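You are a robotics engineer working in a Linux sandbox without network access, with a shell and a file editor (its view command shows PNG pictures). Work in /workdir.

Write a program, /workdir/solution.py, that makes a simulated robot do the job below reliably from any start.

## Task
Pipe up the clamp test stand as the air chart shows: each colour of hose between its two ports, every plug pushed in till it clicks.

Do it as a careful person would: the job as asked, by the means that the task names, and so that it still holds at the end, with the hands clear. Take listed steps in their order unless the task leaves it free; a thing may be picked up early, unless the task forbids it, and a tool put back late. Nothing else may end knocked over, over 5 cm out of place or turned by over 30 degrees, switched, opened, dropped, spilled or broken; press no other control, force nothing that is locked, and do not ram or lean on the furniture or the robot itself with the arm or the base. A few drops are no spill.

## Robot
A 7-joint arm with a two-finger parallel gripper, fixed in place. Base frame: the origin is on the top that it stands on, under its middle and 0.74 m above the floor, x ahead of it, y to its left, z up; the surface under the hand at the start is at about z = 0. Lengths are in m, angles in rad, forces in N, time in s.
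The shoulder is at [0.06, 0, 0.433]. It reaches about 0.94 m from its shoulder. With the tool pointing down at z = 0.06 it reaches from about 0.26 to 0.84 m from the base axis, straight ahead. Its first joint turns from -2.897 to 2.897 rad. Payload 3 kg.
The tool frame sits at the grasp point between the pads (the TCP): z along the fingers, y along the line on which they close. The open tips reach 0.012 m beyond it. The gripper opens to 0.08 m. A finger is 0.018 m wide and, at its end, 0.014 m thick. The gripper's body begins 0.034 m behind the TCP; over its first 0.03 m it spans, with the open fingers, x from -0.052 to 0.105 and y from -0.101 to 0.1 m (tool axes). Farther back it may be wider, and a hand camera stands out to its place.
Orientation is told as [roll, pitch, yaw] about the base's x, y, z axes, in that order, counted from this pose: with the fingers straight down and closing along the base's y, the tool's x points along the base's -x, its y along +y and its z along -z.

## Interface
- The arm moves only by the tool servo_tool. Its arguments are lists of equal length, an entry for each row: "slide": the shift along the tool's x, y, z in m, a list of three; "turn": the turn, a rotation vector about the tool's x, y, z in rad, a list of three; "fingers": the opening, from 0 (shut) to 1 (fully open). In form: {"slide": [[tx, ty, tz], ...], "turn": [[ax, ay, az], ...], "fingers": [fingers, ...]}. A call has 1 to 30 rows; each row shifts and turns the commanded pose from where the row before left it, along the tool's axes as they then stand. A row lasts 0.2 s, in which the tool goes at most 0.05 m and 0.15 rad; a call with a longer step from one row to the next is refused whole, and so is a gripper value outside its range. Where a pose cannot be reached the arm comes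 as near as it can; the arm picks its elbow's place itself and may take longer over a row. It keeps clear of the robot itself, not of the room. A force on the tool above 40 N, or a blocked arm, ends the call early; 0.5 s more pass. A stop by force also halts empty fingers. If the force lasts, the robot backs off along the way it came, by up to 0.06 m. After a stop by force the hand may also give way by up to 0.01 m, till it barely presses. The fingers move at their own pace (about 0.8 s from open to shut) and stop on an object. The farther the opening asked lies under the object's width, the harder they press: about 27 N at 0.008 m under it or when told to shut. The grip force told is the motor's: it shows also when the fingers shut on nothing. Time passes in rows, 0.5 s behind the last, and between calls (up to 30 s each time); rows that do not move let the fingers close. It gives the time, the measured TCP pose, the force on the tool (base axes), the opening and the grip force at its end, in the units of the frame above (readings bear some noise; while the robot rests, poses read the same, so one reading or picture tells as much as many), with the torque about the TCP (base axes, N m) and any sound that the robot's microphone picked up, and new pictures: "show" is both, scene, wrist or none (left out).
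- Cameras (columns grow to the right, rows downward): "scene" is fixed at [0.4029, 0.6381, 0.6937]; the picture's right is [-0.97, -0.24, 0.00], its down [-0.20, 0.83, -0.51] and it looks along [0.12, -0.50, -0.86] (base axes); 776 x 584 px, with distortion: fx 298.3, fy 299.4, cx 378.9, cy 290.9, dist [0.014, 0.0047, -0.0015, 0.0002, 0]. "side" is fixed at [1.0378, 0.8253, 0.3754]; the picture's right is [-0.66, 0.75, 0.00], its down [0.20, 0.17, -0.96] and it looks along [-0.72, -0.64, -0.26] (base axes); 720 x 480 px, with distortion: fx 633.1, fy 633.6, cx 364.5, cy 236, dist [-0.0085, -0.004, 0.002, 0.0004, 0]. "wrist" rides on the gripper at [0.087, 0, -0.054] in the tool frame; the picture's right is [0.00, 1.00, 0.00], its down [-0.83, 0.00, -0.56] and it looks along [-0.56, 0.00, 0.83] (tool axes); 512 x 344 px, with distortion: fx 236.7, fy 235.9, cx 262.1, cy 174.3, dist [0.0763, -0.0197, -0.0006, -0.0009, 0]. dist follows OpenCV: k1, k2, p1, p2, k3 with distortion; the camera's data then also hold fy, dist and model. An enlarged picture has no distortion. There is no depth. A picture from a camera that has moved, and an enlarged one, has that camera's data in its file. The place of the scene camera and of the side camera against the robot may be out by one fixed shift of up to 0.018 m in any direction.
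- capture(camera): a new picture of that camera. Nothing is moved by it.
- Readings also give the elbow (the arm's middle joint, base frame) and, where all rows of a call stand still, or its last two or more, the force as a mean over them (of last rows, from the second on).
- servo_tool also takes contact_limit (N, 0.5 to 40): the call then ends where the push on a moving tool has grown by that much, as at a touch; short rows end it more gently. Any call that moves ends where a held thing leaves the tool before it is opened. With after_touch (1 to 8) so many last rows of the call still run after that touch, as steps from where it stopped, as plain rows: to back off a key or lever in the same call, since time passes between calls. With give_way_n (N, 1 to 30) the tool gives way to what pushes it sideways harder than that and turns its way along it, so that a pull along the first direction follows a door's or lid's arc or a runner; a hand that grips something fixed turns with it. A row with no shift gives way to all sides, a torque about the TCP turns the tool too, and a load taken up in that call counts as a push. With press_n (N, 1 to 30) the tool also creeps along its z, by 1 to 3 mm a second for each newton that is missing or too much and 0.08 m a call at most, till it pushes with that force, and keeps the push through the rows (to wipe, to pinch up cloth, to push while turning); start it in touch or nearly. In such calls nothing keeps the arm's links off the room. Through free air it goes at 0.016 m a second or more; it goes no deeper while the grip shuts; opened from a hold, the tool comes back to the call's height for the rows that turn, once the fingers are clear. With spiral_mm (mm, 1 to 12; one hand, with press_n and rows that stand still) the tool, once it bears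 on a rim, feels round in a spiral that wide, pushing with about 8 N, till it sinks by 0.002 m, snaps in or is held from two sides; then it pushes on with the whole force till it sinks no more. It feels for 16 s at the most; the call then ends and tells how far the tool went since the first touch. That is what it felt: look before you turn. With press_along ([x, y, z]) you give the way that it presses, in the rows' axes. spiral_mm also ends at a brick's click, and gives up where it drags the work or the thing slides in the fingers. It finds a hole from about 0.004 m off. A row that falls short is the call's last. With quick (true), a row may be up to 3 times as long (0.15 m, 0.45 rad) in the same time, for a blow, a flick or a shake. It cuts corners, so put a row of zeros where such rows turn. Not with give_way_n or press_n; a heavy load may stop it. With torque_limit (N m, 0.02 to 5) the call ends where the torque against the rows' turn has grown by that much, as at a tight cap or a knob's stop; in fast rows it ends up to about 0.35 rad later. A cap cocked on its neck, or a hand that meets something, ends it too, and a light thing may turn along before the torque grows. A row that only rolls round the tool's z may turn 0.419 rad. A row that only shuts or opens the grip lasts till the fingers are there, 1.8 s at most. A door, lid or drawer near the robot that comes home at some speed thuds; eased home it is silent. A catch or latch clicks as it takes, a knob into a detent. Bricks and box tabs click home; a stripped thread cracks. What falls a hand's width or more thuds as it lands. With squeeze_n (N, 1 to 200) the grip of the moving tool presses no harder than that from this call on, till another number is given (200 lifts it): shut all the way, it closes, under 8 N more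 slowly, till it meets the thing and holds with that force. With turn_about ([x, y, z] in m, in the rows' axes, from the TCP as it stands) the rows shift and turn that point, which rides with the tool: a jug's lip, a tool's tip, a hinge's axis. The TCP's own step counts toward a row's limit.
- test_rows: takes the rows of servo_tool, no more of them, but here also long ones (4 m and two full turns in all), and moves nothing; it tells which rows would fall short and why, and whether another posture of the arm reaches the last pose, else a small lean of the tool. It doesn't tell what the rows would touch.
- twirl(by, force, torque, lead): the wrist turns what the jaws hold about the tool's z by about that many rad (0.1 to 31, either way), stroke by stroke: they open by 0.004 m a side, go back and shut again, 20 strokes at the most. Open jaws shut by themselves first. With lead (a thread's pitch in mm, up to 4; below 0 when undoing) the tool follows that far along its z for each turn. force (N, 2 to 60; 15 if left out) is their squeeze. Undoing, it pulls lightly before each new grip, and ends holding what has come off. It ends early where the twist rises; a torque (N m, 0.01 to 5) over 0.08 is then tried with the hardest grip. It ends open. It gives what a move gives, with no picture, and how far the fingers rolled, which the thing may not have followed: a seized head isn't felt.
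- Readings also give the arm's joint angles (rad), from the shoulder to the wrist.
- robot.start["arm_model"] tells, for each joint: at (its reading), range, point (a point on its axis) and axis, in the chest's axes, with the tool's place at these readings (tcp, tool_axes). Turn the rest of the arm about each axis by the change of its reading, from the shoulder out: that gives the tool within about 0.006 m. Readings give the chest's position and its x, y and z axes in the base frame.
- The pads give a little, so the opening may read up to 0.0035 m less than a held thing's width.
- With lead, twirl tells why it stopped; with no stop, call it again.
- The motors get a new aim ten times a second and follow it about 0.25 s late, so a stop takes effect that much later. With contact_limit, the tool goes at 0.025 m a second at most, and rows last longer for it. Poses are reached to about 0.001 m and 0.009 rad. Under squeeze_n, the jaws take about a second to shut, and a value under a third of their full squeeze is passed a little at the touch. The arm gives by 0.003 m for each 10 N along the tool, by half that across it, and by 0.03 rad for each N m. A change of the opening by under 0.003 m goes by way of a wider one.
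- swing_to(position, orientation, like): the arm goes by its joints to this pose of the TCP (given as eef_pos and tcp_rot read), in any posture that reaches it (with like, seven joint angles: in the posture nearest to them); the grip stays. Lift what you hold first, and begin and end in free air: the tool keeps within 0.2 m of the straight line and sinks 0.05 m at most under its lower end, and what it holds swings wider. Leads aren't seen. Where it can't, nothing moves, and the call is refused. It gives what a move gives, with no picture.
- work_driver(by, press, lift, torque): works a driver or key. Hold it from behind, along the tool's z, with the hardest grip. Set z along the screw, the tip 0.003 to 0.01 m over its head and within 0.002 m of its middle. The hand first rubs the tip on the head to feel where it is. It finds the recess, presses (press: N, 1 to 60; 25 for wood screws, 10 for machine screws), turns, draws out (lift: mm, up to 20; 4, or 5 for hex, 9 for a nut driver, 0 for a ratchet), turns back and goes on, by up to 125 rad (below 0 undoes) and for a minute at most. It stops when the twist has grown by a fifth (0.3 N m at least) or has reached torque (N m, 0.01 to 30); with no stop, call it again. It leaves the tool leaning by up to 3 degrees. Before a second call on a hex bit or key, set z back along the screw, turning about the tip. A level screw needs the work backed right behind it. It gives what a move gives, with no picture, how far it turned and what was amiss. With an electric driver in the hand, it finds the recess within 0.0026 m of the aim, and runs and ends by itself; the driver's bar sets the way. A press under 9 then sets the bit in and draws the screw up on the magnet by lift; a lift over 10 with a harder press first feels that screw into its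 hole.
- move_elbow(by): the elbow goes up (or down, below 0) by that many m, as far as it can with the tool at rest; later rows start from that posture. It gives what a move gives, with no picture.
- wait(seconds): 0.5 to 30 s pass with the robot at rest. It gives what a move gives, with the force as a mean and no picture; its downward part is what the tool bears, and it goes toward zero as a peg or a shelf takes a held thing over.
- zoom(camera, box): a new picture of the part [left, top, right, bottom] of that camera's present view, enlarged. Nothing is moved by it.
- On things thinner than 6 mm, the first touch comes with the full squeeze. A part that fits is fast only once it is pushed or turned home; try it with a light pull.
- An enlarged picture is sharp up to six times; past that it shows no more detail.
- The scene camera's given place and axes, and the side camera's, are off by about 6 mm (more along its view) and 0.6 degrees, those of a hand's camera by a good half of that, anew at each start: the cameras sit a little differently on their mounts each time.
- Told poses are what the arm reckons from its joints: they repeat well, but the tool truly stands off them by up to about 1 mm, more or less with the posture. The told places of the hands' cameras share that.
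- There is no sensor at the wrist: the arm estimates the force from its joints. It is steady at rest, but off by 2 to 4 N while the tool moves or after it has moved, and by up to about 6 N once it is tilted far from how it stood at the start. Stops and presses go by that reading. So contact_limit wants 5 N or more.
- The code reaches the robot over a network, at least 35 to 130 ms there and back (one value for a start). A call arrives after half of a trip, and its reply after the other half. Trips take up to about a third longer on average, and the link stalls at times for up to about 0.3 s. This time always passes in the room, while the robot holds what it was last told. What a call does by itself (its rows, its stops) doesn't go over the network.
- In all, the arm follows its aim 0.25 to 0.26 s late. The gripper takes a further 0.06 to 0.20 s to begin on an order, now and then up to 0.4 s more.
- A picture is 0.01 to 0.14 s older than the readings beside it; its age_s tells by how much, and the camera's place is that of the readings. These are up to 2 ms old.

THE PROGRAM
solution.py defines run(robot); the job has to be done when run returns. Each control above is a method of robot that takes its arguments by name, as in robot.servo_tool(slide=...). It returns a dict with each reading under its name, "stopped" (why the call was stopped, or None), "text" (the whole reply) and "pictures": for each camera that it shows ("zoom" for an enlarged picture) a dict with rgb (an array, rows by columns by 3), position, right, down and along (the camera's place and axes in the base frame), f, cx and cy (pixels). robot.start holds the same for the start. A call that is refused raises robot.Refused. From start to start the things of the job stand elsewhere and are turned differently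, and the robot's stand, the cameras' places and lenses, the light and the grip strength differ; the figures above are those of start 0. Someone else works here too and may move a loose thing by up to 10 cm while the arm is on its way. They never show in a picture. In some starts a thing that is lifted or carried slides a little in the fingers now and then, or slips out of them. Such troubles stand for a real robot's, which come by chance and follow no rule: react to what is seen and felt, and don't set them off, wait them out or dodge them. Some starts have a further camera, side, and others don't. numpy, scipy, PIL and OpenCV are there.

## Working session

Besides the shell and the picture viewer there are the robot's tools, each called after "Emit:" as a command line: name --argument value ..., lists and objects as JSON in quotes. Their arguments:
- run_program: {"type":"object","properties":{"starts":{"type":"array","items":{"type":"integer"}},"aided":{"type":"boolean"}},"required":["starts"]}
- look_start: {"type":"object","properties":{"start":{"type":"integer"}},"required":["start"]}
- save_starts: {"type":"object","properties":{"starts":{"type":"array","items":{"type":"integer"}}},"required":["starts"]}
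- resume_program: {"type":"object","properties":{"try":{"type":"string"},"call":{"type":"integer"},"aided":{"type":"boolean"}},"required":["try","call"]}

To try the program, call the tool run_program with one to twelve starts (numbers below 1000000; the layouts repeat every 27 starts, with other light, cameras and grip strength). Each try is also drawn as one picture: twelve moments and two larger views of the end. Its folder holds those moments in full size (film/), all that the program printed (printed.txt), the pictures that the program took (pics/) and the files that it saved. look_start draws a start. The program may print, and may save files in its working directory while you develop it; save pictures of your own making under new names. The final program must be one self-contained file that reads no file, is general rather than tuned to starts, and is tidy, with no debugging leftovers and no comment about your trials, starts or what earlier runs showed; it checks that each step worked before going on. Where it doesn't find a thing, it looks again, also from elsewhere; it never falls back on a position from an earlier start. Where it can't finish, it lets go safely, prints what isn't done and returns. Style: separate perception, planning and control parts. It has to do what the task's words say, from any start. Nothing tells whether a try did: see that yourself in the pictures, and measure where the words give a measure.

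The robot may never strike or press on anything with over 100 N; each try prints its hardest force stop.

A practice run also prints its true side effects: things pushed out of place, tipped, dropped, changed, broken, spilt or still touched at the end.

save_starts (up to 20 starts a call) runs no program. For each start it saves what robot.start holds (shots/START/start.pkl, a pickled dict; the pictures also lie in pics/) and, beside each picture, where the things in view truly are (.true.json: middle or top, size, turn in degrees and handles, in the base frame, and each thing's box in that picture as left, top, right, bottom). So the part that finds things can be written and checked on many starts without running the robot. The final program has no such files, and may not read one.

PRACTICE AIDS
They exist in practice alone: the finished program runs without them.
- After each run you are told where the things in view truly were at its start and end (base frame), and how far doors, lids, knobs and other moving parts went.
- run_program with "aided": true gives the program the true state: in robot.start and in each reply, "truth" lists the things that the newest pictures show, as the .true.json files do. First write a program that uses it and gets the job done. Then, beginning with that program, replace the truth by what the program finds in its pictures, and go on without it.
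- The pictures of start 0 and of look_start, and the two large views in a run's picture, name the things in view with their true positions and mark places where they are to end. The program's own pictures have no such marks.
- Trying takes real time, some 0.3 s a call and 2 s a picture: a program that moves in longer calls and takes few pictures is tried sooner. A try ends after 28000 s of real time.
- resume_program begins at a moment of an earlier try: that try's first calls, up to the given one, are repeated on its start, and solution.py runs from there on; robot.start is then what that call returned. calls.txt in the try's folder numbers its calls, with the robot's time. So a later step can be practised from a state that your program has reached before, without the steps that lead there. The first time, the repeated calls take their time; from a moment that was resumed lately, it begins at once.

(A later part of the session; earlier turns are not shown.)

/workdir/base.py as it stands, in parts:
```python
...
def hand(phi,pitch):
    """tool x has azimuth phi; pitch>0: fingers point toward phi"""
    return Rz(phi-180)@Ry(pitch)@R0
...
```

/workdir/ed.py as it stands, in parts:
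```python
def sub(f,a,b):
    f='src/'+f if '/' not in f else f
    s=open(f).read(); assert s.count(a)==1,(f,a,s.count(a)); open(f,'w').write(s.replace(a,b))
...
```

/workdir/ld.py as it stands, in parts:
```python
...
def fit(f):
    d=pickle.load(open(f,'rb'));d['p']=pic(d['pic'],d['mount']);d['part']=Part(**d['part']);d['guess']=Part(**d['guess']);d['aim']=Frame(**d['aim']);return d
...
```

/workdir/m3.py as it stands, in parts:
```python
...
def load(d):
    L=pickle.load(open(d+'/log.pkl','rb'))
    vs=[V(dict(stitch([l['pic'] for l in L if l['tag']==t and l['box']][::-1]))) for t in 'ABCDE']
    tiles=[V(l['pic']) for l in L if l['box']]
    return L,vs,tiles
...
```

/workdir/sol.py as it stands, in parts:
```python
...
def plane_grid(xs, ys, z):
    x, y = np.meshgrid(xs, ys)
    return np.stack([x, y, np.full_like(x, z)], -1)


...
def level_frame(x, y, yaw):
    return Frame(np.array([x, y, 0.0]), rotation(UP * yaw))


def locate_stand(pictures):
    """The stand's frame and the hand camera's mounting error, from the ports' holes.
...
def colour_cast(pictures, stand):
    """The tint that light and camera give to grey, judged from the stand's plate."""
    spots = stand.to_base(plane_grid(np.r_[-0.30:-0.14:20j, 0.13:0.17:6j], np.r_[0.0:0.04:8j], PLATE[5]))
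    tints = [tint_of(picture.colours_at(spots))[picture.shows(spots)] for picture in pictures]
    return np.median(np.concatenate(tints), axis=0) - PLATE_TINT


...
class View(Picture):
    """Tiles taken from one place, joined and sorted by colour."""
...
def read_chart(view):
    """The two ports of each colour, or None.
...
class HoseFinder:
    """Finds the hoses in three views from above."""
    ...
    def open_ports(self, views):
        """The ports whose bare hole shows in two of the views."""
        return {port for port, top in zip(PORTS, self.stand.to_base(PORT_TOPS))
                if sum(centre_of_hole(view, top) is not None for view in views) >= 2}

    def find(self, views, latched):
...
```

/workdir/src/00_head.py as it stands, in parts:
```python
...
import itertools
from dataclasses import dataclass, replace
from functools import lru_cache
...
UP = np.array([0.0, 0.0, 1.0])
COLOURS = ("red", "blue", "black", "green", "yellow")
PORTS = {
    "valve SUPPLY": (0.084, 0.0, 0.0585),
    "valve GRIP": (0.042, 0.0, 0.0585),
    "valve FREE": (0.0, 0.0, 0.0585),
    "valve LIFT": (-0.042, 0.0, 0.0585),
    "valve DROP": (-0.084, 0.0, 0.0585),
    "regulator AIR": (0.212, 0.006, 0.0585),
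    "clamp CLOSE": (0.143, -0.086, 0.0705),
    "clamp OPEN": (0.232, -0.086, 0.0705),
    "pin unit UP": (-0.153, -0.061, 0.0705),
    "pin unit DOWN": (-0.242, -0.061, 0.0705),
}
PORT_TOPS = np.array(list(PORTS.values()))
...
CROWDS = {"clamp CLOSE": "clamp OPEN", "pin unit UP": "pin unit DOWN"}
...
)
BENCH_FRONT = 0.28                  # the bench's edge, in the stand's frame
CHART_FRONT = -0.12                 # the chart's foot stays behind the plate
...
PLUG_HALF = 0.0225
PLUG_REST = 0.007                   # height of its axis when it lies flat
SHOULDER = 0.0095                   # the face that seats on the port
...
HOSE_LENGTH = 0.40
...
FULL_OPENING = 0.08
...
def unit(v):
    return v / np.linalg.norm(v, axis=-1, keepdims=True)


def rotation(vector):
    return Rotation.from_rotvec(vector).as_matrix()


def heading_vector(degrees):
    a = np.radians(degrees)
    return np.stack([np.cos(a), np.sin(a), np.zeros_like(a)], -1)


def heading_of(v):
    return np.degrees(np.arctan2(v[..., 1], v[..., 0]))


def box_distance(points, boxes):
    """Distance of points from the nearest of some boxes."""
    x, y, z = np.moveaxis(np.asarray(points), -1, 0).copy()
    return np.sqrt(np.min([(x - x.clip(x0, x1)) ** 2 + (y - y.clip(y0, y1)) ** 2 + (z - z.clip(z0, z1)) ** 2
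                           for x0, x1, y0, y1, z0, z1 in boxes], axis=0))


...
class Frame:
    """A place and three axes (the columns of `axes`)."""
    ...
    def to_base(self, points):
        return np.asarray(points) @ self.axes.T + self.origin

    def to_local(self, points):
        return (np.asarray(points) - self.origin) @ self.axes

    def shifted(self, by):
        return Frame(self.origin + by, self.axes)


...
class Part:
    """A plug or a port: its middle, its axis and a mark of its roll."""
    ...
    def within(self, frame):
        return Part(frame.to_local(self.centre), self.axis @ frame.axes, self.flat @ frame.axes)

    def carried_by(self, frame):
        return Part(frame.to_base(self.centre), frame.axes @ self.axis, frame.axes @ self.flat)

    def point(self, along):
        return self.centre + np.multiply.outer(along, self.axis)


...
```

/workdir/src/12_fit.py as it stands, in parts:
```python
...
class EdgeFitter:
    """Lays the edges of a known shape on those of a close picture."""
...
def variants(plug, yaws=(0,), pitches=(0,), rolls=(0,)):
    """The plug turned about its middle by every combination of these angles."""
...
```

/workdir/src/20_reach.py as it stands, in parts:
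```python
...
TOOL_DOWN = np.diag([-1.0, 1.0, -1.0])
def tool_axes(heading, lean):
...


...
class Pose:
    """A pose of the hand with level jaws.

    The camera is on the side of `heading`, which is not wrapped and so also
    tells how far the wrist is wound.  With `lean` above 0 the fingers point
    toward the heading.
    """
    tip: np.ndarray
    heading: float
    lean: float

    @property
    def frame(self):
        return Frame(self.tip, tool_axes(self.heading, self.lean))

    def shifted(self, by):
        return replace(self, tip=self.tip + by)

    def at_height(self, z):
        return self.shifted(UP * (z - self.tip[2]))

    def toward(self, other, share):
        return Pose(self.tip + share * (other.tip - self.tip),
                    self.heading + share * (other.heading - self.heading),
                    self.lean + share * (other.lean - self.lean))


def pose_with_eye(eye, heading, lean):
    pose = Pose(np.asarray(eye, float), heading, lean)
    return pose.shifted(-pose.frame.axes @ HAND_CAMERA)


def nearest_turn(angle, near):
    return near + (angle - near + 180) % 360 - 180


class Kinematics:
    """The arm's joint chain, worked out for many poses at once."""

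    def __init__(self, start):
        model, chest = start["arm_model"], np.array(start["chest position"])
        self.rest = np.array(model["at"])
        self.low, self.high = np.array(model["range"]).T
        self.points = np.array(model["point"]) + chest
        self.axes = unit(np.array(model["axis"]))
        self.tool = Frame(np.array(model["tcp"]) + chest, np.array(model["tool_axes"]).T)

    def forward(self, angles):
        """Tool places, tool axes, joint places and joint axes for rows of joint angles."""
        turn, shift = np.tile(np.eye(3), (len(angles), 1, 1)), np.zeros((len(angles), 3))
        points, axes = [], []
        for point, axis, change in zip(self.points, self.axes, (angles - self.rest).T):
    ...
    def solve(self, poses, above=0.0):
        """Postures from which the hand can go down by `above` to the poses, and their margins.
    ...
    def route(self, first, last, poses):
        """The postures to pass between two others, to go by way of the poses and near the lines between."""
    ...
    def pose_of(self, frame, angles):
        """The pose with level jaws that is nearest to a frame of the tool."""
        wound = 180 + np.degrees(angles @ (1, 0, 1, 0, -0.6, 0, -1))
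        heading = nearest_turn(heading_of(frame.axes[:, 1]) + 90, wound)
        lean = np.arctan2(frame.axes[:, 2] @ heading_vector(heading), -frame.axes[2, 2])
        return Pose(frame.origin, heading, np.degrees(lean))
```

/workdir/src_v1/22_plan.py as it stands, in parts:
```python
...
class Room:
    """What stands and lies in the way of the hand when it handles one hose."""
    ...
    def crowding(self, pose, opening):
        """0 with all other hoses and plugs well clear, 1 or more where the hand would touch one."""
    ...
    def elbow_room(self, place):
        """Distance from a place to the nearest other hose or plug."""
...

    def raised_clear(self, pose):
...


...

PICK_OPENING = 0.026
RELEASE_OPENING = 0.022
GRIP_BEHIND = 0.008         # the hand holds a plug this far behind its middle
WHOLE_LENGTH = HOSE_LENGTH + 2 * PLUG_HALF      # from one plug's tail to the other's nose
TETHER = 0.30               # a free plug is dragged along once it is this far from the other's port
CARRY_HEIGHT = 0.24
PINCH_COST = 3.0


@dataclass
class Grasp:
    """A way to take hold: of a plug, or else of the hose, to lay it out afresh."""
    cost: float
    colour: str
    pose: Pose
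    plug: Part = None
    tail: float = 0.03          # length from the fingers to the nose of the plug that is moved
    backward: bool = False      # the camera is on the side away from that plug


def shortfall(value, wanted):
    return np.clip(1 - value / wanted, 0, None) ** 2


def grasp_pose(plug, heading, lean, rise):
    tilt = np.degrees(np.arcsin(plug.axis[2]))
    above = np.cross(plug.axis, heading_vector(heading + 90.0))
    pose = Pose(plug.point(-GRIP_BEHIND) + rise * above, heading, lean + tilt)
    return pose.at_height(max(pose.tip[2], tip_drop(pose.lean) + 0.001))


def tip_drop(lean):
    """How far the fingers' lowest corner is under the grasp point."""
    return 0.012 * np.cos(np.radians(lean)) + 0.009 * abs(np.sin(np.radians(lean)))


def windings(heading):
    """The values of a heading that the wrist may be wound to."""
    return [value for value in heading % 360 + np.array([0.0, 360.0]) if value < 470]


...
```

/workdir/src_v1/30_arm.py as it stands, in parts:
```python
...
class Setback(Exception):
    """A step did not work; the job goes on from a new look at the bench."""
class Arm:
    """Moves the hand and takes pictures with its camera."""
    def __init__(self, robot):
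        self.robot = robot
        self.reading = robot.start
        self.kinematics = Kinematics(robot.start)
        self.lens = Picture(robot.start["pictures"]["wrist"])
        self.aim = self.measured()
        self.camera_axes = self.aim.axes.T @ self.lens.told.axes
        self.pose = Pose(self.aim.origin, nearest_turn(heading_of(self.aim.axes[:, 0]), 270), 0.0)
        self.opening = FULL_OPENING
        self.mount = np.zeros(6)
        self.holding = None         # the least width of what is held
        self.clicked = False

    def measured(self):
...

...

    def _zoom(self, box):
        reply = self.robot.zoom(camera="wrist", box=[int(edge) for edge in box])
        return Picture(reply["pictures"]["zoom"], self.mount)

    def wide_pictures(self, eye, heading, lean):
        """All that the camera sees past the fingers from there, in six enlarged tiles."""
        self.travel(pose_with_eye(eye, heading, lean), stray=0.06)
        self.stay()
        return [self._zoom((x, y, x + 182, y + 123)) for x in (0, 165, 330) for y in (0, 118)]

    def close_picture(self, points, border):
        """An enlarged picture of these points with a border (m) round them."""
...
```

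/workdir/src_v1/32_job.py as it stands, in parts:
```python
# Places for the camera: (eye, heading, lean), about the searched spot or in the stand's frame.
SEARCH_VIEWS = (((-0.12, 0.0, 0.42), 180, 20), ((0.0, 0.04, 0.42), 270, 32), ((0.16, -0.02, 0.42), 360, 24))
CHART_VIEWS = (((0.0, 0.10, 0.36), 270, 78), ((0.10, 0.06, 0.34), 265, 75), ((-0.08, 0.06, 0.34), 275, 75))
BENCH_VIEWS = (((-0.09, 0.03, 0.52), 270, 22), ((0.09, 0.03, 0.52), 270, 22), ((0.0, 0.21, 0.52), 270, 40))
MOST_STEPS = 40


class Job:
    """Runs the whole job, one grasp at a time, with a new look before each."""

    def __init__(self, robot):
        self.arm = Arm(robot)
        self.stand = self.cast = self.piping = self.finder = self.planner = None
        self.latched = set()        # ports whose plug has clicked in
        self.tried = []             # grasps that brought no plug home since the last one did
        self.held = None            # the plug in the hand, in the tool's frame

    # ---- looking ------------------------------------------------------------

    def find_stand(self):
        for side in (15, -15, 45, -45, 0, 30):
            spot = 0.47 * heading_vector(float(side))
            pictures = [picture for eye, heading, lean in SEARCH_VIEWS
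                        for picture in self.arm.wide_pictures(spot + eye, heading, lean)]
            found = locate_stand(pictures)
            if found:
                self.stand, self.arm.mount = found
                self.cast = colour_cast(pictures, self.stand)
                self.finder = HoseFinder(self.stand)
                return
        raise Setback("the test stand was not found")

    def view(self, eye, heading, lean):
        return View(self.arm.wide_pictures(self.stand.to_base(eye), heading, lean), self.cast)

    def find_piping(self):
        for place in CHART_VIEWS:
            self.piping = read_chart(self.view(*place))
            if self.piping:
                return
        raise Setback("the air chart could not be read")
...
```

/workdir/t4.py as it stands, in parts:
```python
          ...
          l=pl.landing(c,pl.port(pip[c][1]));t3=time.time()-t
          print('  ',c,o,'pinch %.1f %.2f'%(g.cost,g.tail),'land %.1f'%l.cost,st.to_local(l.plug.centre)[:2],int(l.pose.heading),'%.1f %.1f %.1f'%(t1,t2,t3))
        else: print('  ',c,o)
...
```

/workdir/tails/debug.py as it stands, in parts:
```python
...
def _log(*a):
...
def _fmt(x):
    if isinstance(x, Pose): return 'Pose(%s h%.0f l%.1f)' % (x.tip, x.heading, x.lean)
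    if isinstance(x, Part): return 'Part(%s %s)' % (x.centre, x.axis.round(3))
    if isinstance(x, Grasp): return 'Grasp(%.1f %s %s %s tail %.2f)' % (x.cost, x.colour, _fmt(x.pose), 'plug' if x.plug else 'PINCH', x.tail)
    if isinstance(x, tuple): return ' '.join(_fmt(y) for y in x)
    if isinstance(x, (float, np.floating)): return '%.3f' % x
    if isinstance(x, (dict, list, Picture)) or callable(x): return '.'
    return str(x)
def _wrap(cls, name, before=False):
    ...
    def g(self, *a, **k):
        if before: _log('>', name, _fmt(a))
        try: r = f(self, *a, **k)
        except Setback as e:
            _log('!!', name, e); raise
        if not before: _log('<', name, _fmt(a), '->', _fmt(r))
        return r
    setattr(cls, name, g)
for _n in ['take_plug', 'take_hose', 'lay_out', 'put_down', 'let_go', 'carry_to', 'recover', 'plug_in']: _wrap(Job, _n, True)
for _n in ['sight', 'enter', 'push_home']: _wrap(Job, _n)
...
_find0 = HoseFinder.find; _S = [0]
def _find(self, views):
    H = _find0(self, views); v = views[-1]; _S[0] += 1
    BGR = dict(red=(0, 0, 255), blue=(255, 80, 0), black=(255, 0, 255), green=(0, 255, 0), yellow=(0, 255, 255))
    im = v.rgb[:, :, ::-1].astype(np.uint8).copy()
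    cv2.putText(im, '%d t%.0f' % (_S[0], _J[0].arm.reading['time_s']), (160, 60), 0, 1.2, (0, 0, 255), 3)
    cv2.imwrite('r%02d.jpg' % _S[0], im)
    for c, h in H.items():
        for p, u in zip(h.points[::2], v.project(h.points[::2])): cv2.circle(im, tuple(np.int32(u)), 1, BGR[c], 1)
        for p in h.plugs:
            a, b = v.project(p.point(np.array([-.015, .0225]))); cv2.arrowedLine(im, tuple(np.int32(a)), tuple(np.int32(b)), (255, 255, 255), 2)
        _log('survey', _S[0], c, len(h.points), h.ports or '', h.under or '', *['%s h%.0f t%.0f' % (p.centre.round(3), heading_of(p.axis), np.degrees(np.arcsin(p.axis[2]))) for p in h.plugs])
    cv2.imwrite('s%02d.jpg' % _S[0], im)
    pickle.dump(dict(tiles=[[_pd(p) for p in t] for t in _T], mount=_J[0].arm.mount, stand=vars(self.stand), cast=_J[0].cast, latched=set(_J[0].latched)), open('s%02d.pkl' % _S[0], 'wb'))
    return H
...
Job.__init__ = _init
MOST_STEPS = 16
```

```bash
cd /workdir && python - <<'E'
from ed import *
sub('20_reach.py','(1, 0, 1, 0, -0.6, 0, -1)','(1, 0, 0.8, 0, -0.9, 0, -1)')
between('22_plan.py','PICK_OPENING = 0.026',None,'''PICK_OPENING = 0.026
RELEASE_OPENING = 0.022
GRIP_BEHIND = 0.008         # the hand holds a plug this far behind its middle
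LOOK_HEIGHT = 0.04          # from this far over a grasp, the hand looks and goes straight down
SIGHT_HEIGHT = 0.024        # the same over a port
WHOLE_LENGTH = HOSE_LENGTH + 2 * PLUG_HALF      # from one plug's tail to the other's nose
HANG_DROP, HANG_BACK = 0.42, 0.045              # where the other nose hangs, from a hand with a plug
TETHER = 0.29               # a free plug is dragged along once it is this far from the other's port
CARRY_HEIGHT = 0.24
PINCH_COST = 3.0


@dataclass
class Grasp:
    """A way to take hold: of a plug, or else of the hose, to draw its end out into the open."""
    cost: float
    colour: str
    pose: Pose
    plug: Part = None
    root: np.ndarray = None     # the end of a pinched hose that stays
    tail: float = 0.0           # the length of the end that is moved
    turn: float = 0.0           # the hand's heading against that end's


def shortfall(value, wanted):
    return np.clip(1 - value / wanted, 0, None) ** 2


def tip_drop(lean):
    """How far the fingers' lowest corner is under the grasp point."""
    return 0.012 * np.cos(np.radians(lean)) + 0.009 * abs(np.sin(np.radians(lean)))


def grasp_pose(plug, heading, lean, rise):
    tilt = np.degrees(np.arcsin(plug.axis[2]))
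    above = np.cross(plug.axis, heading_vector(heading + 90.0))
    pose = Pose(plug.point(-GRIP_BEHIND) + rise * above, heading, lean + tilt)
    return pose.at_height(max(pose.tip[2], tip_drop(pose.lean) + 0.001))


def seat_pose(held, port, heading):
    lean = -np.degrees(np.arctan2(held.axis[0], held.axis[2]))
    return Pose(port + UP * SHOULDER - tool_axes(heading, lean) @ held.centre, heading, lean)


def withdrawn(pose, by):
    return pose.shifted(-by * pose.frame.axes[:, 2])


def windings(heading):
    """The values of a heading that the wrist may be wound to."""
    return [value for value in heading % 360 + np.array([0.0, 360.0]) if value < 470]


def lengths_along(points, start):
    """Length of hose from the point nearest to `start` to each of its points."""
    gaps = np.linalg.norm(points[:, None] - points, axis=2)
    links = np.maximum(gaps * (gaps < 0.012), minimum_spanning_tree(gaps).toarray())
    offsets = np.linalg.norm(points - start, axis=1)
    return dijkstra(links, directed=False, indices=offsets.argmin()) + offsets.min()


def cheapest(grasps):
    return min(grasps, key=lambda grasp: grasp.cost, default=None)


class Planner:
    """Chooses grasps, places and ways for the hoses as they were last seen."""

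    def __init__(self, kinematics, stand, hoses):
        self.kinematics, self.stand, self.hoses = kinematics, stand, hoses
        self.rooms = {colour: Room(stand, hoses, colour) for colour in COLOURS}

    def port(self, name):
        return self.stand.to_base(PORTS[name])

    def _reachable(self, grasps, above=LOOK_HEIGHT):
        """The grasps that the arm can take, dearer near its limits."""
        if not grasps:
            return []
        margins = self.kinematics.solve([grasp.pose for grasp in grasps], above)[1]
        return [replace(grasp, cost=grasp.cost + 2 * shortfall(margin, 0.3))
                for grasp, margin in zip(grasps, margins) if margin > 0.06]

    # ---- what to take -------------------------------------------------------

    def plug_grasps(self, colour, plug):
        room, grasps = self.rooms[colour], []
        for heading, skew, lean, rise in itertools.product(
                windings(heading_of(plug.axis)), (0, -12, 12), (45, 41, 37), (0.009, 0.012)):
            pose = grasp_pose(plug, heading + skew, lean, rise)
            fingers, body = room.gaps(pose, PICK_OPENING)
            if fingers > 0.0003 and body > 0.003:
                cost = (3 * room.crowding(pose, PICK_OPENING) + 2 * shortfall(body, 0.009)
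                        + 0.07 * abs(skew) + 0.15 * (45 - lean) + 250 * (rise - 0.009))
                grasps.append(Grasp(cost, colour, pose, plug))
        return self._reachable(grasps)

    def roots(self, colour):
        """Where the hose is fast, or else both of its ends."""
        hose = self.hoses[colour]
        if hose.ports:
            return [self.port(min(hose.ports)) + UP * (SHOULDER + PLUG_HALF)]
        if len(hose.points) == 0:
            return [self.stand.origin]
        end = hose.points[lengths_along(hose.points, hose.points[0]).argmax()]
        return [end, hose.points[lengths_along(hose.points, end).argmax()]]

    def pinches(self, colour):
        """Ways to take the hose itself, the nearer to a free end the better."""
        room, points, grasps = self.rooms[colour], self.hoses[colour].points, []
        for root in self.roots(colour) if len(points) else []:
            lengths = lengths_along(points, root)
            for k in np.unique(lengths // 0.018, return_index=True)[1]:
                near = np.linalg.norm(points - points[k], axis=1) < 0.012
                way = unit((lengths[near] - lengths[near].mean()) @ points[near] + 1e-12)
                tail = max(WHOLE_LENGTH, min(lengths.max(), 0.44) + 0.035) - lengths[k]
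                if near.sum() < 5 or abs(way[2]) > 0.75 or not 0.02 < tail < 0.34:
                    continue
                for turn, lean in itertools.product((-30, 0, 30, 150, 180, 210), (0, 25)):
                    pose = Pose(points[near].mean(0) + UP * (tip_drop(lean) - 0.001),
                                nearest_turn(heading_of(way) + turn, 275), lean)
                    if np.all(room.gaps(pose, PICK_OPENING) > (0.0003, 0.005)):
                        cost = (PINCH_COST + 8 * max(tail - 0.07, 0) + 3 * room.crowding(pose, PICK_OPENING)
                                + 0.02 * lean + 0.5 * (turn % 180 > 0) + 1.0 * (turn < 90))
                        grasps.append(Grasp(cost, colour, pose, None, root, tail, turn))
        return self._reachable(grasps)

    def next_grasp(self, piping, tried):
        """The best grasp to go on with, shunning those `tried` in vain; None if there is none.

        A hose that is begun is finished first, and upper hoses go before lower ones.
        """
        counts = {colour: len(hose.ports) for colour, hose in self.hoses.items()}
        empty = set(PORTS) - self.rooms[COLOURS[0]].filled
        delays = {colour: (counts[colour] == 0) * (8 + 3 * sum(counts[other] == 0 for other in hose.under)
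                                                   + 12 * any(CROWDS.get(port) in empty for port in piping[colour]))
                  for colour, hose in self.hoses.items() if counts[colour] < 2}

        def weighed(grasp):
            alike = [other for other in tried
                     if other.colour == grasp.colour and (other.plug is None) == (grasp.plug is None)]
            vain = sum(0.8 + 1.5 * (np.linalg.norm(other.pose.tip - grasp.pose.tip) < 0.025) for other in alike)
            return replace(grasp, cost=grasp.cost + delays[grasp.colour] + vain)

        grasps = [weighed(grasp) for colour in delays for plug in self.hoses[colour].plugs
                  for grasp in self.plug_grasps(colour, plug)]
        for colour in sorted(delays, key=delays.get):
            if not grasps or cheapest(grasps).cost > PINCH_COST + delays[colour]:
                grasps += map(weighed, self.pinches(colour))
        return cheapest(grasps)

    # ---- where to put it ----------------------------------------------------

    def landing(self, colour, anchor, farthest, near):
        """A plug lying on the open bench, easy to take, its hose leading to the anchor; or None."""
        room, grasps = self.rooms[colour], []
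        for local in plane_grid(np.r_[-0.30:0.36:0.025], np.r_[0.11:0.215:0.0125], PLUG_REST).reshape(-1, 3):
            place = self.stand.to_base(local)
            slack = farthest - np.linalg.norm((place - anchor)[:2])
            plug = Part(place, heading_vector(heading_of(place - anchor)), UP)
            for heading in windings(heading_of(plug.axis)) if 0 < slack < 0.1 else []:
                pose = grasp_pose(plug, heading, 45, 0.009)
                cost = (3 * shortfall(room.elbow_room(place), 0.045) + 4 * abs(local[1] - 0.16)
                        + 10 * slack + 5 * abs(local[0] - self.stand.to_local(near)[0]))
                grasps.append(Grasp(cost, colour, pose, plug))
        grasps = self._reachable(grasps)
        for skew in (-18, 18) if grasps else ():
            poses = [replace(grasp.pose, heading=grasp.pose.heading + skew).shifted(-0.015 * grasp.plug.axis)
                     for grasp in grasps]
            for grasp, pose, margin in zip(grasps, poses, self.kinematics.solve(poses)[1]):
                grasp.cost += shortfall(max(margin, 0), 0.2) + shortfall(room.gaps(pose, PICK_OPENING)[1], 0.008)
        return cheapest(grasps)

    def insertion(self, colour, held, port, from_heading):
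        """The hand's pose with the held plug home in the port, or None.

        The hand stays on the side away from the hose's other port, and twists the hose little.
        """
        room, begun = self.rooms[colour], bool(self.hoses[colour].ports)
        away = heading_of(self.port(port) - self.roots(colour)[0]) if begun else 90
        seats = self._reachable([Grasp(0.0, colour, seat_pose(held, self.port(port), heading))
                                 for heading in np.r_[40:200:4.0, 340:490:4.0]], SIGHT_HEIGHT)
        options = []
        for seat in seats:
            pose = seat.pose
            gap = min(room.gaps(other, RELEASE_OPENING, port).min()
                      for other in [pose.shifted(UP * -0.002)] + [withdrawn(pose, by) for by in (0.015, 0.03, 0.08)])
            seat.cost += (5 * shortfall(gap, 0.012) + room.crowding(pose, RELEASE_OPENING)
                          + abs(pose.heading - from_heading) / (300 if begun else 1000)
                          + abs(nearest_turn(pose.heading, away) - away) / 200)
            options += [seat] * int(gap > 0.002)
        return cheapest(options).pose if options else None

    # ---- by which way -------------------------------------------------------

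    def aloft(self, place, heading, height):
        """An easy pose with the fingers down, over the bench before the stand and near a place."""
        local = self.stand.to_local(place)
        tip = self.stand.to_base([local[0], np.clip(local[1], 0.07, 0.21), height])
        shoulder = self.kinematics.points[0]
        span = np.array([0.34 if height < 0.4 else 0.28, 0.68])
        tip[0] = np.clip(tip[0], *(shoulder[0] + np.sqrt(np.maximum(span ** 2 - tip[1] ** 2, 0.01))))
        side = heading_of(tip - shoulder)
        return Pose(tip, np.clip(heading, side + 80, side + 370), 0.0)

    def way_to_port(self, colour, start, seat):
        """Poses by which a hose's second plug is carried; the wrist is wound with the fingers down."""
        way = [start.at_height(max(start.tip[2], 0.16))]
        if np.sum(box_distance(self.stand.to_local(self.hoses[colour].points), [UNDER_LEVER]) == 0) > 3:
            way += [Pose(self.stand.to_base(place), start.heading, 0.0) for place in ROUND_LEVER]
        for share in (0.25, 0.75) if abs(seat.heading - start.heading) > 120 else (0.5,):
            between = start.toward(seat, share)
            way.append(self.aloft(between.tip, between.heading, CARRY_HEIGHT))
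        return [tethered(pose, self.roots(colour)[0], 0.31) for pose in way]

    def way_to_draw_out(self, grasp, landing):
        """Poses by which a pinched hose's end is lifted, hung over the landing place and laid down."""
        height = max(grasp.tail + 0.04, 0.14)
        heading = nearest_turn(landing.pose.heading + grasp.turn, grasp.pose.heading)
        over = self.aloft(landing.plug.point(PLUG_HALF), heading, height)
        low = replace(over, tip=landing.plug.point(PLUG_HALF - grasp.tail) + UP * 0.015)
        way = [grasp.pose.shifted(UP * 0.06), self.aloft(grasp.pose.tip, grasp.pose.heading, height), over, low]
        if self.hoses[grasp.colour].ports:
            way[1:] = [tethered(pose, grasp.root, 0.9 * (WHOLE_LENGTH - grasp.tail) - 0.03) for pose in way[1:]]
        return way[:1] + [self.rooms[grasp.colour].raised_clear(pose) for pose in way[1:]]


def tethered(pose, root, reach):
    offset = pose.tip - root
    return replace(pose, tip=root + offset * min(1, reach / np.linalg.norm(offset)))


''')
sub('00_head.py','''BENCH_FRONT = 0.28 ''','''UNDER_LEVER = (0.28, 0.40, -0.20, -0.09, 0.0, 0.11)      # a hose seen here may have slipped under it
ROUND_LEVER = ((0.40, 0.03, 0.18), (0.38, -0.05, 0.28), (0.24, -0.02, 0.34))
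BENCH_FRONT = 0.28 ''')

between('30_arm.py','        self.pose = Pose(self.aim.origin, nearest','        self.opening = FULL','')
between('30_arm.py','    @property\n    def force','    def _zoom','''    @property
    def angles(self):
        return np.array(self.reading["joint angles"])

    @property
    def pose(self):
        return self.kinematics.pose_of(self.aim, self.angles)

    @property
    def force(self):
        return np.array(self.reading["ft_force"])

    def _move(self, control, goal, **arguments):
        """Run a control that takes the tool to a goal; True if it got there."""
        try:
            self.reading = control(**arguments)
        except self.robot.Refused:
            return False
        heard = [line for line in self.reading["text"].splitlines() if "heard" in line]
        self.clicked |= any(sound in line for line in heard for sound in ("snap", "click"))
        here = self.measured()
        arrived = (not self.reading["stopped"] and np.linalg.norm(here.origin - goal.origin) < 0.012
                   and np.linalg.norm(here.axes - goal.axes) < 0.1)
        self.aim = goal if arrived else here
        if self.holding and self.reading["grip_width"] < self.holding:
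            self.holding = None
            raise Setback("it slipped out of the fingers")
        return arrived

    def glide(self, goal, speed=0.1, rest=0, **options):
        """Take the tool straight to a frame; False if something stopped it."""
        shift = goal.origin - self.aim.origin
        turn = Rotation.from_matrix(self.aim.axes.T @ goal.axes).as_rotvec()
        count = int(min(max(np.linalg.norm(shift) / speed / 0.2, np.linalg.norm(turn) / 0.12) + 1, 30 - rest))
        slides = [shift / count @ self.aim.axes @ rotation(turn * k / count) for k in range(count)]
        still = [[0.0, 0.0, 0.0]] * rest
        return self._move(self.robot.servo_tool, goal, slide=[slide.tolist() for slide in slides] + still,
                          turn=[(turn / count).tolist()] * count + still,
                          fingers=[self.opening / FULL_OPENING] * (count + rest), **options)

    def shift(self, by, **options):
        return self.glide(self.aim.shifted(by), **options)

    def stay(self, rows=1):
        self.glide(self.aim, rest=rows - 1)

    def set_opening(self, width):
        self.opening, self.holding = width, None
        self.stay(2)

    def _swing(self, angles):
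        places, axes = self.kinematics.forward(angles[None])[:2]
        turn = Rotation.from_matrix(axes[0] @ TOOL_DOWN)
        before = self.reading
        arrived = self._move(self.robot.swing_to, Frame(places[0], turn.as_matrix() @ TOOL_DOWN),
                             position=places[0].tolist(), orientation=turn.as_euler("xyz").tolist(),
                             like=angles.tolist())
        if self.reading is not before and self.reading["stopped"]:
            raise Setback("the arm was stopped on its way")
        return arrived

    def travel(self, pose, above=0.0, via=()):
        """Go to a pose, or that far above it, in its best posture and by way of other poses."""
        (last,), (margin,) = self.kinematics.solve([pose], above)
        goal = pose.shifted(UP * above)
        if margin < 0:
            raise Setback("a pose is out of reach")
        for angles in self.kinematics.route(self.angles, last, [self.pose, *via, goal]):
            self._swing(angles)
        if not self._swing(last):
            raise Setback("the arm found no way")

''')
sub('30_arm.py','self.travel(pose_with_eye(eye, heading, lean), stray=0.06)','self.travel(pose_with_eye(eye, heading, lean))')
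open('src/32_job.py','w').write('''# Places for the camera: (eye, heading, lean), about the searched spot or in the stand's frame.
SEARCH_VIEWS = (((-0.12, 0.0, 0.42), 180, 20), ((0.0, 0.04, 0.42), 270, 32), ((0.16, -0.02, 0.42), 360, 24))
VALVE_VIEWS = (((-0.04, 0.02, 0.22), 180, 15), ((0.06, 0.02, 0.22), 360, 15))
CHART_VIEWS = (((0.0, 0.10, 0.36), 270, 78), ((0.10, 0.06, 0.34), 265, 75), ((-0.08, 0.06, 0.34), 275, 75))
BENCH_VIEWS = (((-0.09, 0.03, 0.52), 270, 22), ((0.09, 0.03, 0.52), 270, 22), ((0.0, 0.21, 0.52), 270, 40))
VIEW_SHIFTS = ((0.0, 0.0, 0.0), (0.05, 0.03, -0.03), (-0.04, 0.05, 0.04))

# How firmly a fit keeps to what is known: shifts along, and turns about, the camera's axes.
LYING = (50, 50, 400, 20, 3, 3)
LOOSELY_HELD = (100, 100, 100, 8, 8, 8)
STILL_HELD = (300, 300, 6000, 200, 8, 30)
FIXED = (300, 600, 2500, 1e4, 1e4, 1e4)

MOST_STEPS = 40


class Job:
    """Runs the whole job, one grasp at a time, with a new look before each."""

    def __init__(self, robot):
        self.arm = Arm(robot)
        self.stand = self.cast = self.piping = self.finder = self.planner = None
        self.latched = set()        # ports whose plug has clicked in
        self.tried = []             # grasps that brought no plug home since the last one did
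        self.held = None            # the plug in the hand, in the tool's frame

    # ---- looking ------------------------------------------------------------

    def find_stand(self):
        arm = self.arm
        for side in (15, -15, 45, -45, 0, 30):
            spot = 0.47 * heading_vector(float(side))
            pictures = [picture for eye, heading, lean in SEARCH_VIEWS
                        for picture in arm.wide_pictures(spot + eye, heading, lean)]
            found = locate_stand(pictures)
            if found:
                break
        else:
            raise Setback("the test stand was not found")
        self.stand, arm.mount = found
        self.cast = colour_cast(pictures, self.stand)
        for eye, heading, lean in VALVE_VIEWS:
            pose = pose_with_eye(self.stand.to_base(eye), heading, lean)
            arm.travel(pose, via=[arm.pose.at_height(CARRY_HEIGHT), pose.at_height(CARRY_HEIGHT)])
            arm.stay()
            pictures.append(arm.close_picture(self.stand.to_base(PORT_TOPS[:5]), 0.02))
        self.stand, arm.mount = locate_stand(pictures) or found
        arm.shift(UP * 0.1)

    def view(self, eye, heading, lean):
        return View(self.arm.wide_pictures(self.stand.to_base(eye), heading, lean), self.cast)

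    def find_piping(self):
        for place in CHART_VIEWS:
            self.piping = read_chart(self.view(*place))
            if self.piping:
                self.finder = HoseFinder(self.stand, self.piping)
                return
        raise Setback("the air chart could not be read")

    def survey(self, shift):
        views = [self.view(np.add(eye, shift), *turn) for eye, *turn in BENCH_VIEWS]
        self.latched -= self.finder.open_ports(views)
        self.planner = Planner(self.arm.kinematics, self.stand, self.finder.find(views, self.latched))

    def plug_fitter(self, plug, border):
        return EdgeFitter(self.arm.close_picture(plug.point(np.array([-PLUG_HALF, PLUG_HALF])), border), plug_edges)

    def examine_lying(self, plug):
        """The exact pose of a plug under the hand."""
        guesses = variants(plug, range(-15, 16, 3), (0,), (0, 30))
        plug, quality = self.plug_fitter(plug, 0.012).fit(guesses, 0.009, LYING)
        if quality < 0.45:
            raise Setback("the plug is not where it was seen")
        return plug

    def examine_held(self, fitter, trust):
        """Measure how the plug sits in the fingers; it counts as moved if that fits better by `trust`."""
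        plug = self.held.carried_by(self.arm.aim)
        kept, kept_quality = fitter.fit([plug], 0.001, STILL_HELD)
        moved, quality = fitter.fit(variants(plug, (0,), range(-24, 25, 8), (0, 15, 30, 45)), 0.008, LOOSELY_HELD)
        if max(quality, kept_quality) < 0.4:
            raise Setback("the plug is not properly in the fingers")
        self.held = (moved if quality > kept_quality + trust else kept).within(self.arm.aim)

    # ---- taking and laying --------------------------------------------------

    def approach(self, pose):
        self.arm.travel(pose, LOOK_HEIGHT, [pose.at_height(max(CARRY_HEIGHT, pose.tip[2] + 0.1))])

    def take_plug(self, grasp):
        arm = self.arm
        arm.set_opening(0.05)
        self.approach(grasp.pose)
        arm.stay()
        plug = self.examine_lying(grasp.plug)
        exact = cheapest([other for other in self.planner.plug_grasps(grasp.colour, plug)
                          if abs(other.pose.heading - grasp.pose.heading) < 45])
        if exact is None:
            raise Setback("there is no room to take the plug")
        arm.opening = PICK_OPENING
        arm.glide(exact.pose.frame.shifted(UP * 0.02), speed=0.04, rest=1)
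        arm.glide(exact.pose.frame, speed=0.02, contact_limit=10)
        if arm.aim.origin[2] > exact.pose.tip[2] + 0.004:
            raise Setback("something is in the way of the fingers")
        arm.set_opening(0.0)
        if not 0.0115 < arm.reading["grip_width"] < 0.0175:
            raise Setback("the fingers did not close on one plug")
        arm.holding = 0.008
        seen = plug.within(arm.aim)
        self.held = Part(seen.centre * (1, 0, 1), unit(seen.axis * (1, 0, 1)), unit(np.cross((0, 1, 0), seen.axis)))
        arm.shift(UP * 0.07, speed=0.06, rest=1)
        self.examine_held(self.plug_fitter(self.held.carried_by(arm.aim), 0.006), trust=-0.03)

    def take_hose(self, grasp):
        arm, pose = self.arm, grasp.pose
        arm.set_opening(PICK_OPENING)
        self.approach(pose)
        arm.glide(pose.frame.shifted(UP * 0.015), speed=0.04)
        arm.glide(pose.at_height(max(pose.tip[2] - 0.006, tip_drop(pose.lean))).frame, speed=0.012, contact_limit=7)
        arm.set_opening(0.0)
        if arm.reading["grip_width"] < 0.001:
            raise Setback("the fingers missed the hose")
        arm.holding = 0.0008

    def find_landing(self, colour, anchor, farthest, near):
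        landing = self.planner.landing(colour, anchor, farthest, near)
        if landing is None:
            raise Setback("there is no place to lay the plug")
        return landing

    def draw_out(self, grasp):
        """Bring the end of a pinched hose to the open bench, gently, as it may be caught."""
        begun = self.planner.hoses[grasp.colour].ports
        landing = self.find_landing(grasp.colour, grasp.root, 0.31 if begun else 0.39,
                                    self.stand.origin if begun else grasp.pose.tip)
        for pose in self.planner.way_to_draw_out(grasp, landing):
            self.arm.glide(pose.frame, contact_limit=11)
            if np.linalg.norm(self.arm.force) > 12:
                raise Setback("the hose is caught")

    def lay_out(self, grasp, port, heading):
        """Lift the hose by the held plug till it hangs free, and land its other plug on the open bench."""
        arm, planner = self.arm, self.planner
        plug = self.find_landing(grasp.colour, planner.port(port), TETHER, self.stand.origin).plug
        far_end = max(planner.roots(grasp.colour), key=lambda end: np.linalg.norm(end - grasp.pose.tip))
        lifted = planner.aloft(0.3 * arm.pose.tip + 0.7 * far_end, arm.pose.heading, HANG_DROP + 0.07)
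        over = planner.aloft(plug.point(PLUG_HALF), heading, HANG_DROP + 0.07)
        over = over.shifted(HANG_BACK * heading_vector(over.heading))
        arm.travel(over, via=[arm.pose.at_height(max(arm.pose.tip[2], 0.16)), lifted])
        arm.stay(5)
        arm.glide(over.at_height(HANG_DROP).frame, speed=0.03)
        arm.shift(-0.14 * plug.axis - 0.04 * UP, speed=0.06)

    def set_down(self, grasp):
        """Lay the held plug back on the open bench."""
        arm, planner = self.arm, self.planner
        root = max(planner.roots(grasp.colour), key=lambda end: np.linalg.norm(end - grasp.pose.tip))
        pose = self.find_landing(grasp.colour, root, TETHER, self.stand.origin).pose
        between = arm.pose.toward(pose, 0.5)
        arm.travel(pose, LOOK_HEIGHT, [arm.pose.at_height(0.18), planner.aloft(between.tip, between.heading, 0.2),
                                       pose.at_height(0.16)])
        arm.glide(pose.frame.shifted(UP * 0.004), contact_limit=8)

    def let_go(self):
        """Open the fingers, draw them out backward and raise the hand."""
        arm = self.arm
        self.held = None
        arm.set_opening(min(max(RELEASE_OPENING, arm.reading["grip_width"] + 0.007), FULL_OPENING))
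        if arm.pose.lean < 0:
            arm.shift(-0.03 * arm.aim.axes[:, 2], speed=0.04)
            arm.shift(-0.05 * arm.aim.axes[:, 2])
        arm.shift(UP * max(0.3 - arm.aim.origin[2], 0))

    # ---- plugging in --------------------------------------------------------

    def sight(self, port, heading):
        """From a picture of both plug and port, the pose that seats the one in the other."""
        arm = self.arm
        arm.stay()
        top = Part(self.planner.port(port), UP, heading_vector(heading))
        picture = arm.close_picture(np.array([top.point(-0.012), arm.aim.to_base(self.held.point(-PLUG_HALF))]), 0.003)
        self.examine_held(EdgeFitter(picture, plug_edges), trust=0.1)
        seen, quality = EdgeFitter(picture, port_edges).fit([top], 0.003, FIXED)
        return seat_pose(self.held, (seen if quality > 0.35 else top).centre, heading)

    def enter(self, seat):
        """Lower the plug's stem into the hole; False if it meets the rim."""
        arm = self.arm
        arm.glide(seat.shifted(UP * 0.016), speed=0.02, rest=1)
        arm.glide(seat.shifted(UP * 0.007), speed=0.008, contact_limit=9)
        return arm.measured().origin[2] < seat.origin[2] + 0.0095

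    def push_home(self, seat):
        """Push harder step by step, till the plug clicks."""
        arm = self.arm
        for extra in (0.002, 0.004, 0.006, 0.008):
            arm.glide(seat.shifted(UP * -extra), speed=0.008)
            if arm.clicked or arm.force[2] > 22:
                break
        arm.glide(seat, speed=0.01)

    def plug_in(self, grasp):
        """Put the held plug into its port: the valve's if the hose's other plug is in already."""
        arm, planner, colour = self.arm, self.planner, grasp.colour
        port = max(set(self.piping[colour]) - self.latched, key=list(PORTS).index)
        pose = planner.insertion(colour, self.held, port, arm.pose.heading)
        if pose is None:
            raise Setback("held like this, the plug cannot be brought to its port")
        way = []
        if planner.hoses[colour].ports:
            way = planner.way_to_port(colour, arm.pose, pose)
        else:
            self.lay_out(grasp, port, pose.heading)
        arm.travel(pose, SIGHT_HEIGHT, way + [pose.at_height(0.2)])
        arm.clicked = False
        # The picture tells least about the distance from the camera, so that is what is varied.
        for nearer in (0.0, 0.0017, -0.0017, 0.0033, -0.0033):
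            seat = self.sight(port, pose.heading).shifted(nearer * heading_vector(pose.heading))
            if planner.rooms[colour].gaps(seat, RELEASE_OPENING, port).min() <= 0:
                raise Setback("the plug has turned too far in the fingers")
            if self.enter(seat.frame):
                self.push_home(seat.frame)
            if arm.clicked:
                self.latched.add(port)
                self.tried.clear()
                return
            arm.glide(seat.frame.shifted(UP * SIGHT_HEIGHT), speed=0.02)
        raise Setback(f"the plug did not go into {port}")

    # ---- the whole job ------------------------------------------------------

    def choose(self):
        """Look the bench over, from other places too if need be; None when all is done."""
        for shift in VIEW_SHIFTS:
            self.arm.set_opening(FULL_OPENING)
            self.survey(shift)
            if len(self.latched) == len(PORTS):
                return None
            grasp = self.planner.next_grasp(self.piping, self.tried)
            if grasp:
                return grasp
        raise Setback("no hose that is still to do can be taken")

    def handle(self, grasp):
        self.tried.append(grasp)
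        try:
            if grasp.plug:
                self.take_plug(grasp)
                self.plug_in(grasp)
            else:
                self.take_hose(grasp)
                self.draw_out(grasp)
        except Setback as setback:
            print(f"With the {grasp.colour} hose: {setback}.")
            if grasp.plug and self.arm.holding:
                with suppress(Setback):
                    self.set_down(grasp)
        finally:
            self.let_go()

    def work(self):
        self.find_stand()
        self.find_piping()
        for _ in range(MOST_STEPS):
            grasp = self.choose()
            if grasp is None:
                return
            self.handle(grasp)


def run(robot):
    job = Job(robot)
    try:
        job.work()
    except Setback as setback:
        print(f"Stopped: {setback}.")
    missing = [port for port in PORTS if port not in job.latched]
    print(f"Not done: no plug in {', '.join(missing)}." if missing else "All ten plugs have clicked in.")
''')
sub('00_head.py','from dataclasses import','from contextlib import suppress\nfrom dataclasses import')
T='tails/debug.py'
between(T,"for _n in ['take_plug'","_zoom0=",'''for _n in ['take_plug', 'take_hose', 'lay_out', 'set_down', 'let_go', 'draw_out', 'plug_in']: _wrap(Job, _n, True)
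for _n in ['sight', 'enter']: _wrap(Job, _n)
for _n in ['next_grasp', 'landing', 'insertion']: _wrap(Planner, _n)
_move0 = Arm._move
def _move(self, control, goal, **k):
    def c(**k):
        try: r = control(**k)
        except self.robot.Refused as e:
            _log('REFUSED', str(e)[:150], goal.origin, k.get('like') and np.round(k['like'],2)); raise
        _CALLS[0]+=1; self.reading = r; p = self.kinematics.pose_of(self.measured(), self.angles)
        off=np.linalg.norm(p.tip-goal.origin)
        _log('   ', 'swing' if 'like' in k else 'servo', r['eef_pos'], 'h%.0f l%.0f' % (p.heading, p.lean), 'F', r['ft_force'], 'w', r['grip_width'], 'OFF %.3f'%off if off>.012 else '', 'STOP ' + str(r['stopped'])[:110] if r['stopped'] else '', *[l[:110] for l in r['text'].splitlines() if 'heard' in l or 'short' in l or 'reach' in l])
        return r
    return _move0(self, c, goal, **k)
Arm._move = _move
def _truth(tag):
    arm=_J[0].arm
    if 'truth' in arm.robot.start:
        _CALLS[0]+=1; c=_J[0].tried[-1].colour
        for t in arm.robot.capture(camera='scene')['truth']:
            if t['name']==c+' air plug': _log('truth', tag, t['centre'], 'tool', (1000*arm.measured().to_local(t['centre'])).round(1), t.get('yaw'), t.get('tilt'))
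_stay0=Arm.stay
def _stay(self, rows=1):
    _stay0(self, rows)
    if rows==5: _truth('hang')
Arm.stay=_stay
''')
sub(T,"if isinstance(x, (dict, list, Picture)) or","if isinstance(x, (dict, list, Picture, Frame)) or")
sub(T,"if before: _log('>', name, _fmt(a))","if before: _log('>', name)")
sub(T,"def _find(self, views):\n    H = _find0(self, views)","def _find(self, views, latched):\n    H = _find0(self, views, latched)")
sub(T,"        _log('survey', _S[0], c,","        if len(h.ports)<2: _log('survey', _S[0], c,")
sub(T,"MOST_STEPS = 16","MOST_STEPS = 20")
E
./build.sh tails/debug.py; cat > t8.py <<'E'
from ld import *
st=pickle.load(open('shots/26/start.pkl','rb'));K=Kinematics(st)
PIP=dict(red=['valve SUPPLY','regulator AIR'],blue=['valve GRIP','clamp CLOSE'],black=['valve FREE','clamp OPEN'],green=['valve LIFT','pin unit UP'],yellow=['valve DROP','pin unit DOWN'])
for o in ((.43,.078),(.43,.178),(.48,.078),(.48,.178)):
    S=level_frame(*o,0);print(o,K.solve([pose_with_eye(S.to_base(np.add(e,s)),h,l) for e,h,l in BENCH_VIEWS for s in VIEW_SHIFTS]+[pose_with_eye(S.to_base(e),h,l) for e,h,l in VALVE_VIEWS+CHART_VIEWS])[1])
held=Part(np.array([-.0007,0,.012]),unit(np.array([1.,0,1])),unit(np.array([1.,0,-1])))
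for f in ['runs/008_start0/s01.pkl','runs/008_start26/s01.pkl']:
    d=survey(f);F=HoseFinder(d['stand'],PIP);H=F.find(d['views'],set());P=Planner(K,d['stand'],H)
    print({c:len(h.plugs) for c,h in H.items()})
    t=time.time();g=P.next_grasp(PIP,[]);print(g.colour,g.cost,g.pose,time.time()-t)
    for c in COLOURS:
        t=time.time();L=P.landing(c,P.port(PIP[c][1]),TETHER,P.stand.origin);t1=time.time();s=P.insertion(c,held,PIP[c][1],180);t2=time.time()
        (q0,),_=K.solve([L.pose],.07);(q1,),m=K.solve([s],.024);R=K.route(q0,q1,[L.pose.shifted(UP*.07)]+P.way_to_port(c,L.pose,s)[:1]+[s.at_height(.2),s.shifted(UP*.024)])
        print(c,'%.1f'%L.cost,P.stand.to_local(L.plug.centre),'%.0f'%L.pose.heading,s.heading,m,len(R),'%.1f %.1f %.1f'%(t1-t,t2-t1,time.time()-t2))
    g=cheapest(P.pinches('red'));L=P.landing('red',g.root,.39,g.pose.tip);print([(p.tip,round(p.heading)) for p in P.way_to_draw_out(g,L)])
E
python t8.py
```

```text
(0.43, 0.078) [0.47 0.58 0.58 0.9  1.07 0.96 1.15 1.34 1.29 0.54 0.45 0.86 1.1  0.55]
(0.43, 0.178) [0.68 0.8  0.82 1.11 1.3  1.19 1.31 1.09 1.15 0.65 0.47 1.12 0.97 0.82]
(0.48, 0.078) [0.57 0.69 0.67 1.06 1.25 1.1  1.28 1.27 1.31 0.71 0.52 0.99 1.02 0.66]
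(0.48, 0.178) [0.78 0.92 0.9  1.27 1.31 1.34 1.21 0.91 1.02 0.81 0.56 1.04 0.87 0.91]
{'red': 2, 'blue': 2, 'black': 2, 'green': 2, 'yellow': 2}
black 8.759659516387499 Pose(tip=array([0.62, 0.32, 0.02]), heading=np.float64(372.0), lean=np.float64(41.0)) 1.2948284149169922
red 0.3 [0.   0.2  0.01] 138 136.0 [0.44] 5 0.9 0.5 0.1
blue 1.8 [0.15 0.16 0.01] 88 92.0 [0.38] 5 1.3 0.5 0.1
black 1.2 [0.2  0.2  0.01] 96 152.0 [0.14] 5 1.0 0.5 0.1
green 1.4 [-0.2   0.21  0.01] 100 88.0 [0.27] 5 1.1 0.5 0.2
yellow 6.0 [-0.17  0.2   0.01] 75 392.0 [0.27] 5 0.4 0.5 0.2
[(array([0.19, 0.29, 0.07]), 360), (array([0.24, 0.29, 0.14]), 360), (array([0.25, 0.29, 0.14]), 365), (array([0.25, 0.29, 0.02]), 365)]
{'red': 2, 'blue': 2, 'black': 2, 'green': 2, 'yellow': 2}
black 8.0 Pose(tip=array([0.29, 0.34, 0.02]), heading=np.float64(185.99999999999997), lean=np.float64(45.0)) 0.9354174137115479
red 1.3 [0.05 0.17 0.01] 134 136.0 [0.42] 5 0.8 0.3 0.2
blue 0.8 [0.05 0.17 0.01] 110 92.0 [0.3] 5 1.2 0.6 0.2
black 1.7 [0.13 0.17 0.01] 112 152.0 [0.34] 5 1.0 0.2 0.1
green 1.3 [-0.17  0.21  0.01] 94 92.0 [0.28] 5 1.0 0.5 0.2
yellow 2.7 [-0.28  0.21  0.01] 97 424.0 [0.34] 5 0.4 0.4 0.2
[(array([0.34, 0.2 , 0.09]), 388), (array([0.34, 0.25, 0.14]), 388), (array([0.31, 0.38, 0.14]), 350), (array([0.37, 0.37, 0.02]), 350)]
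```

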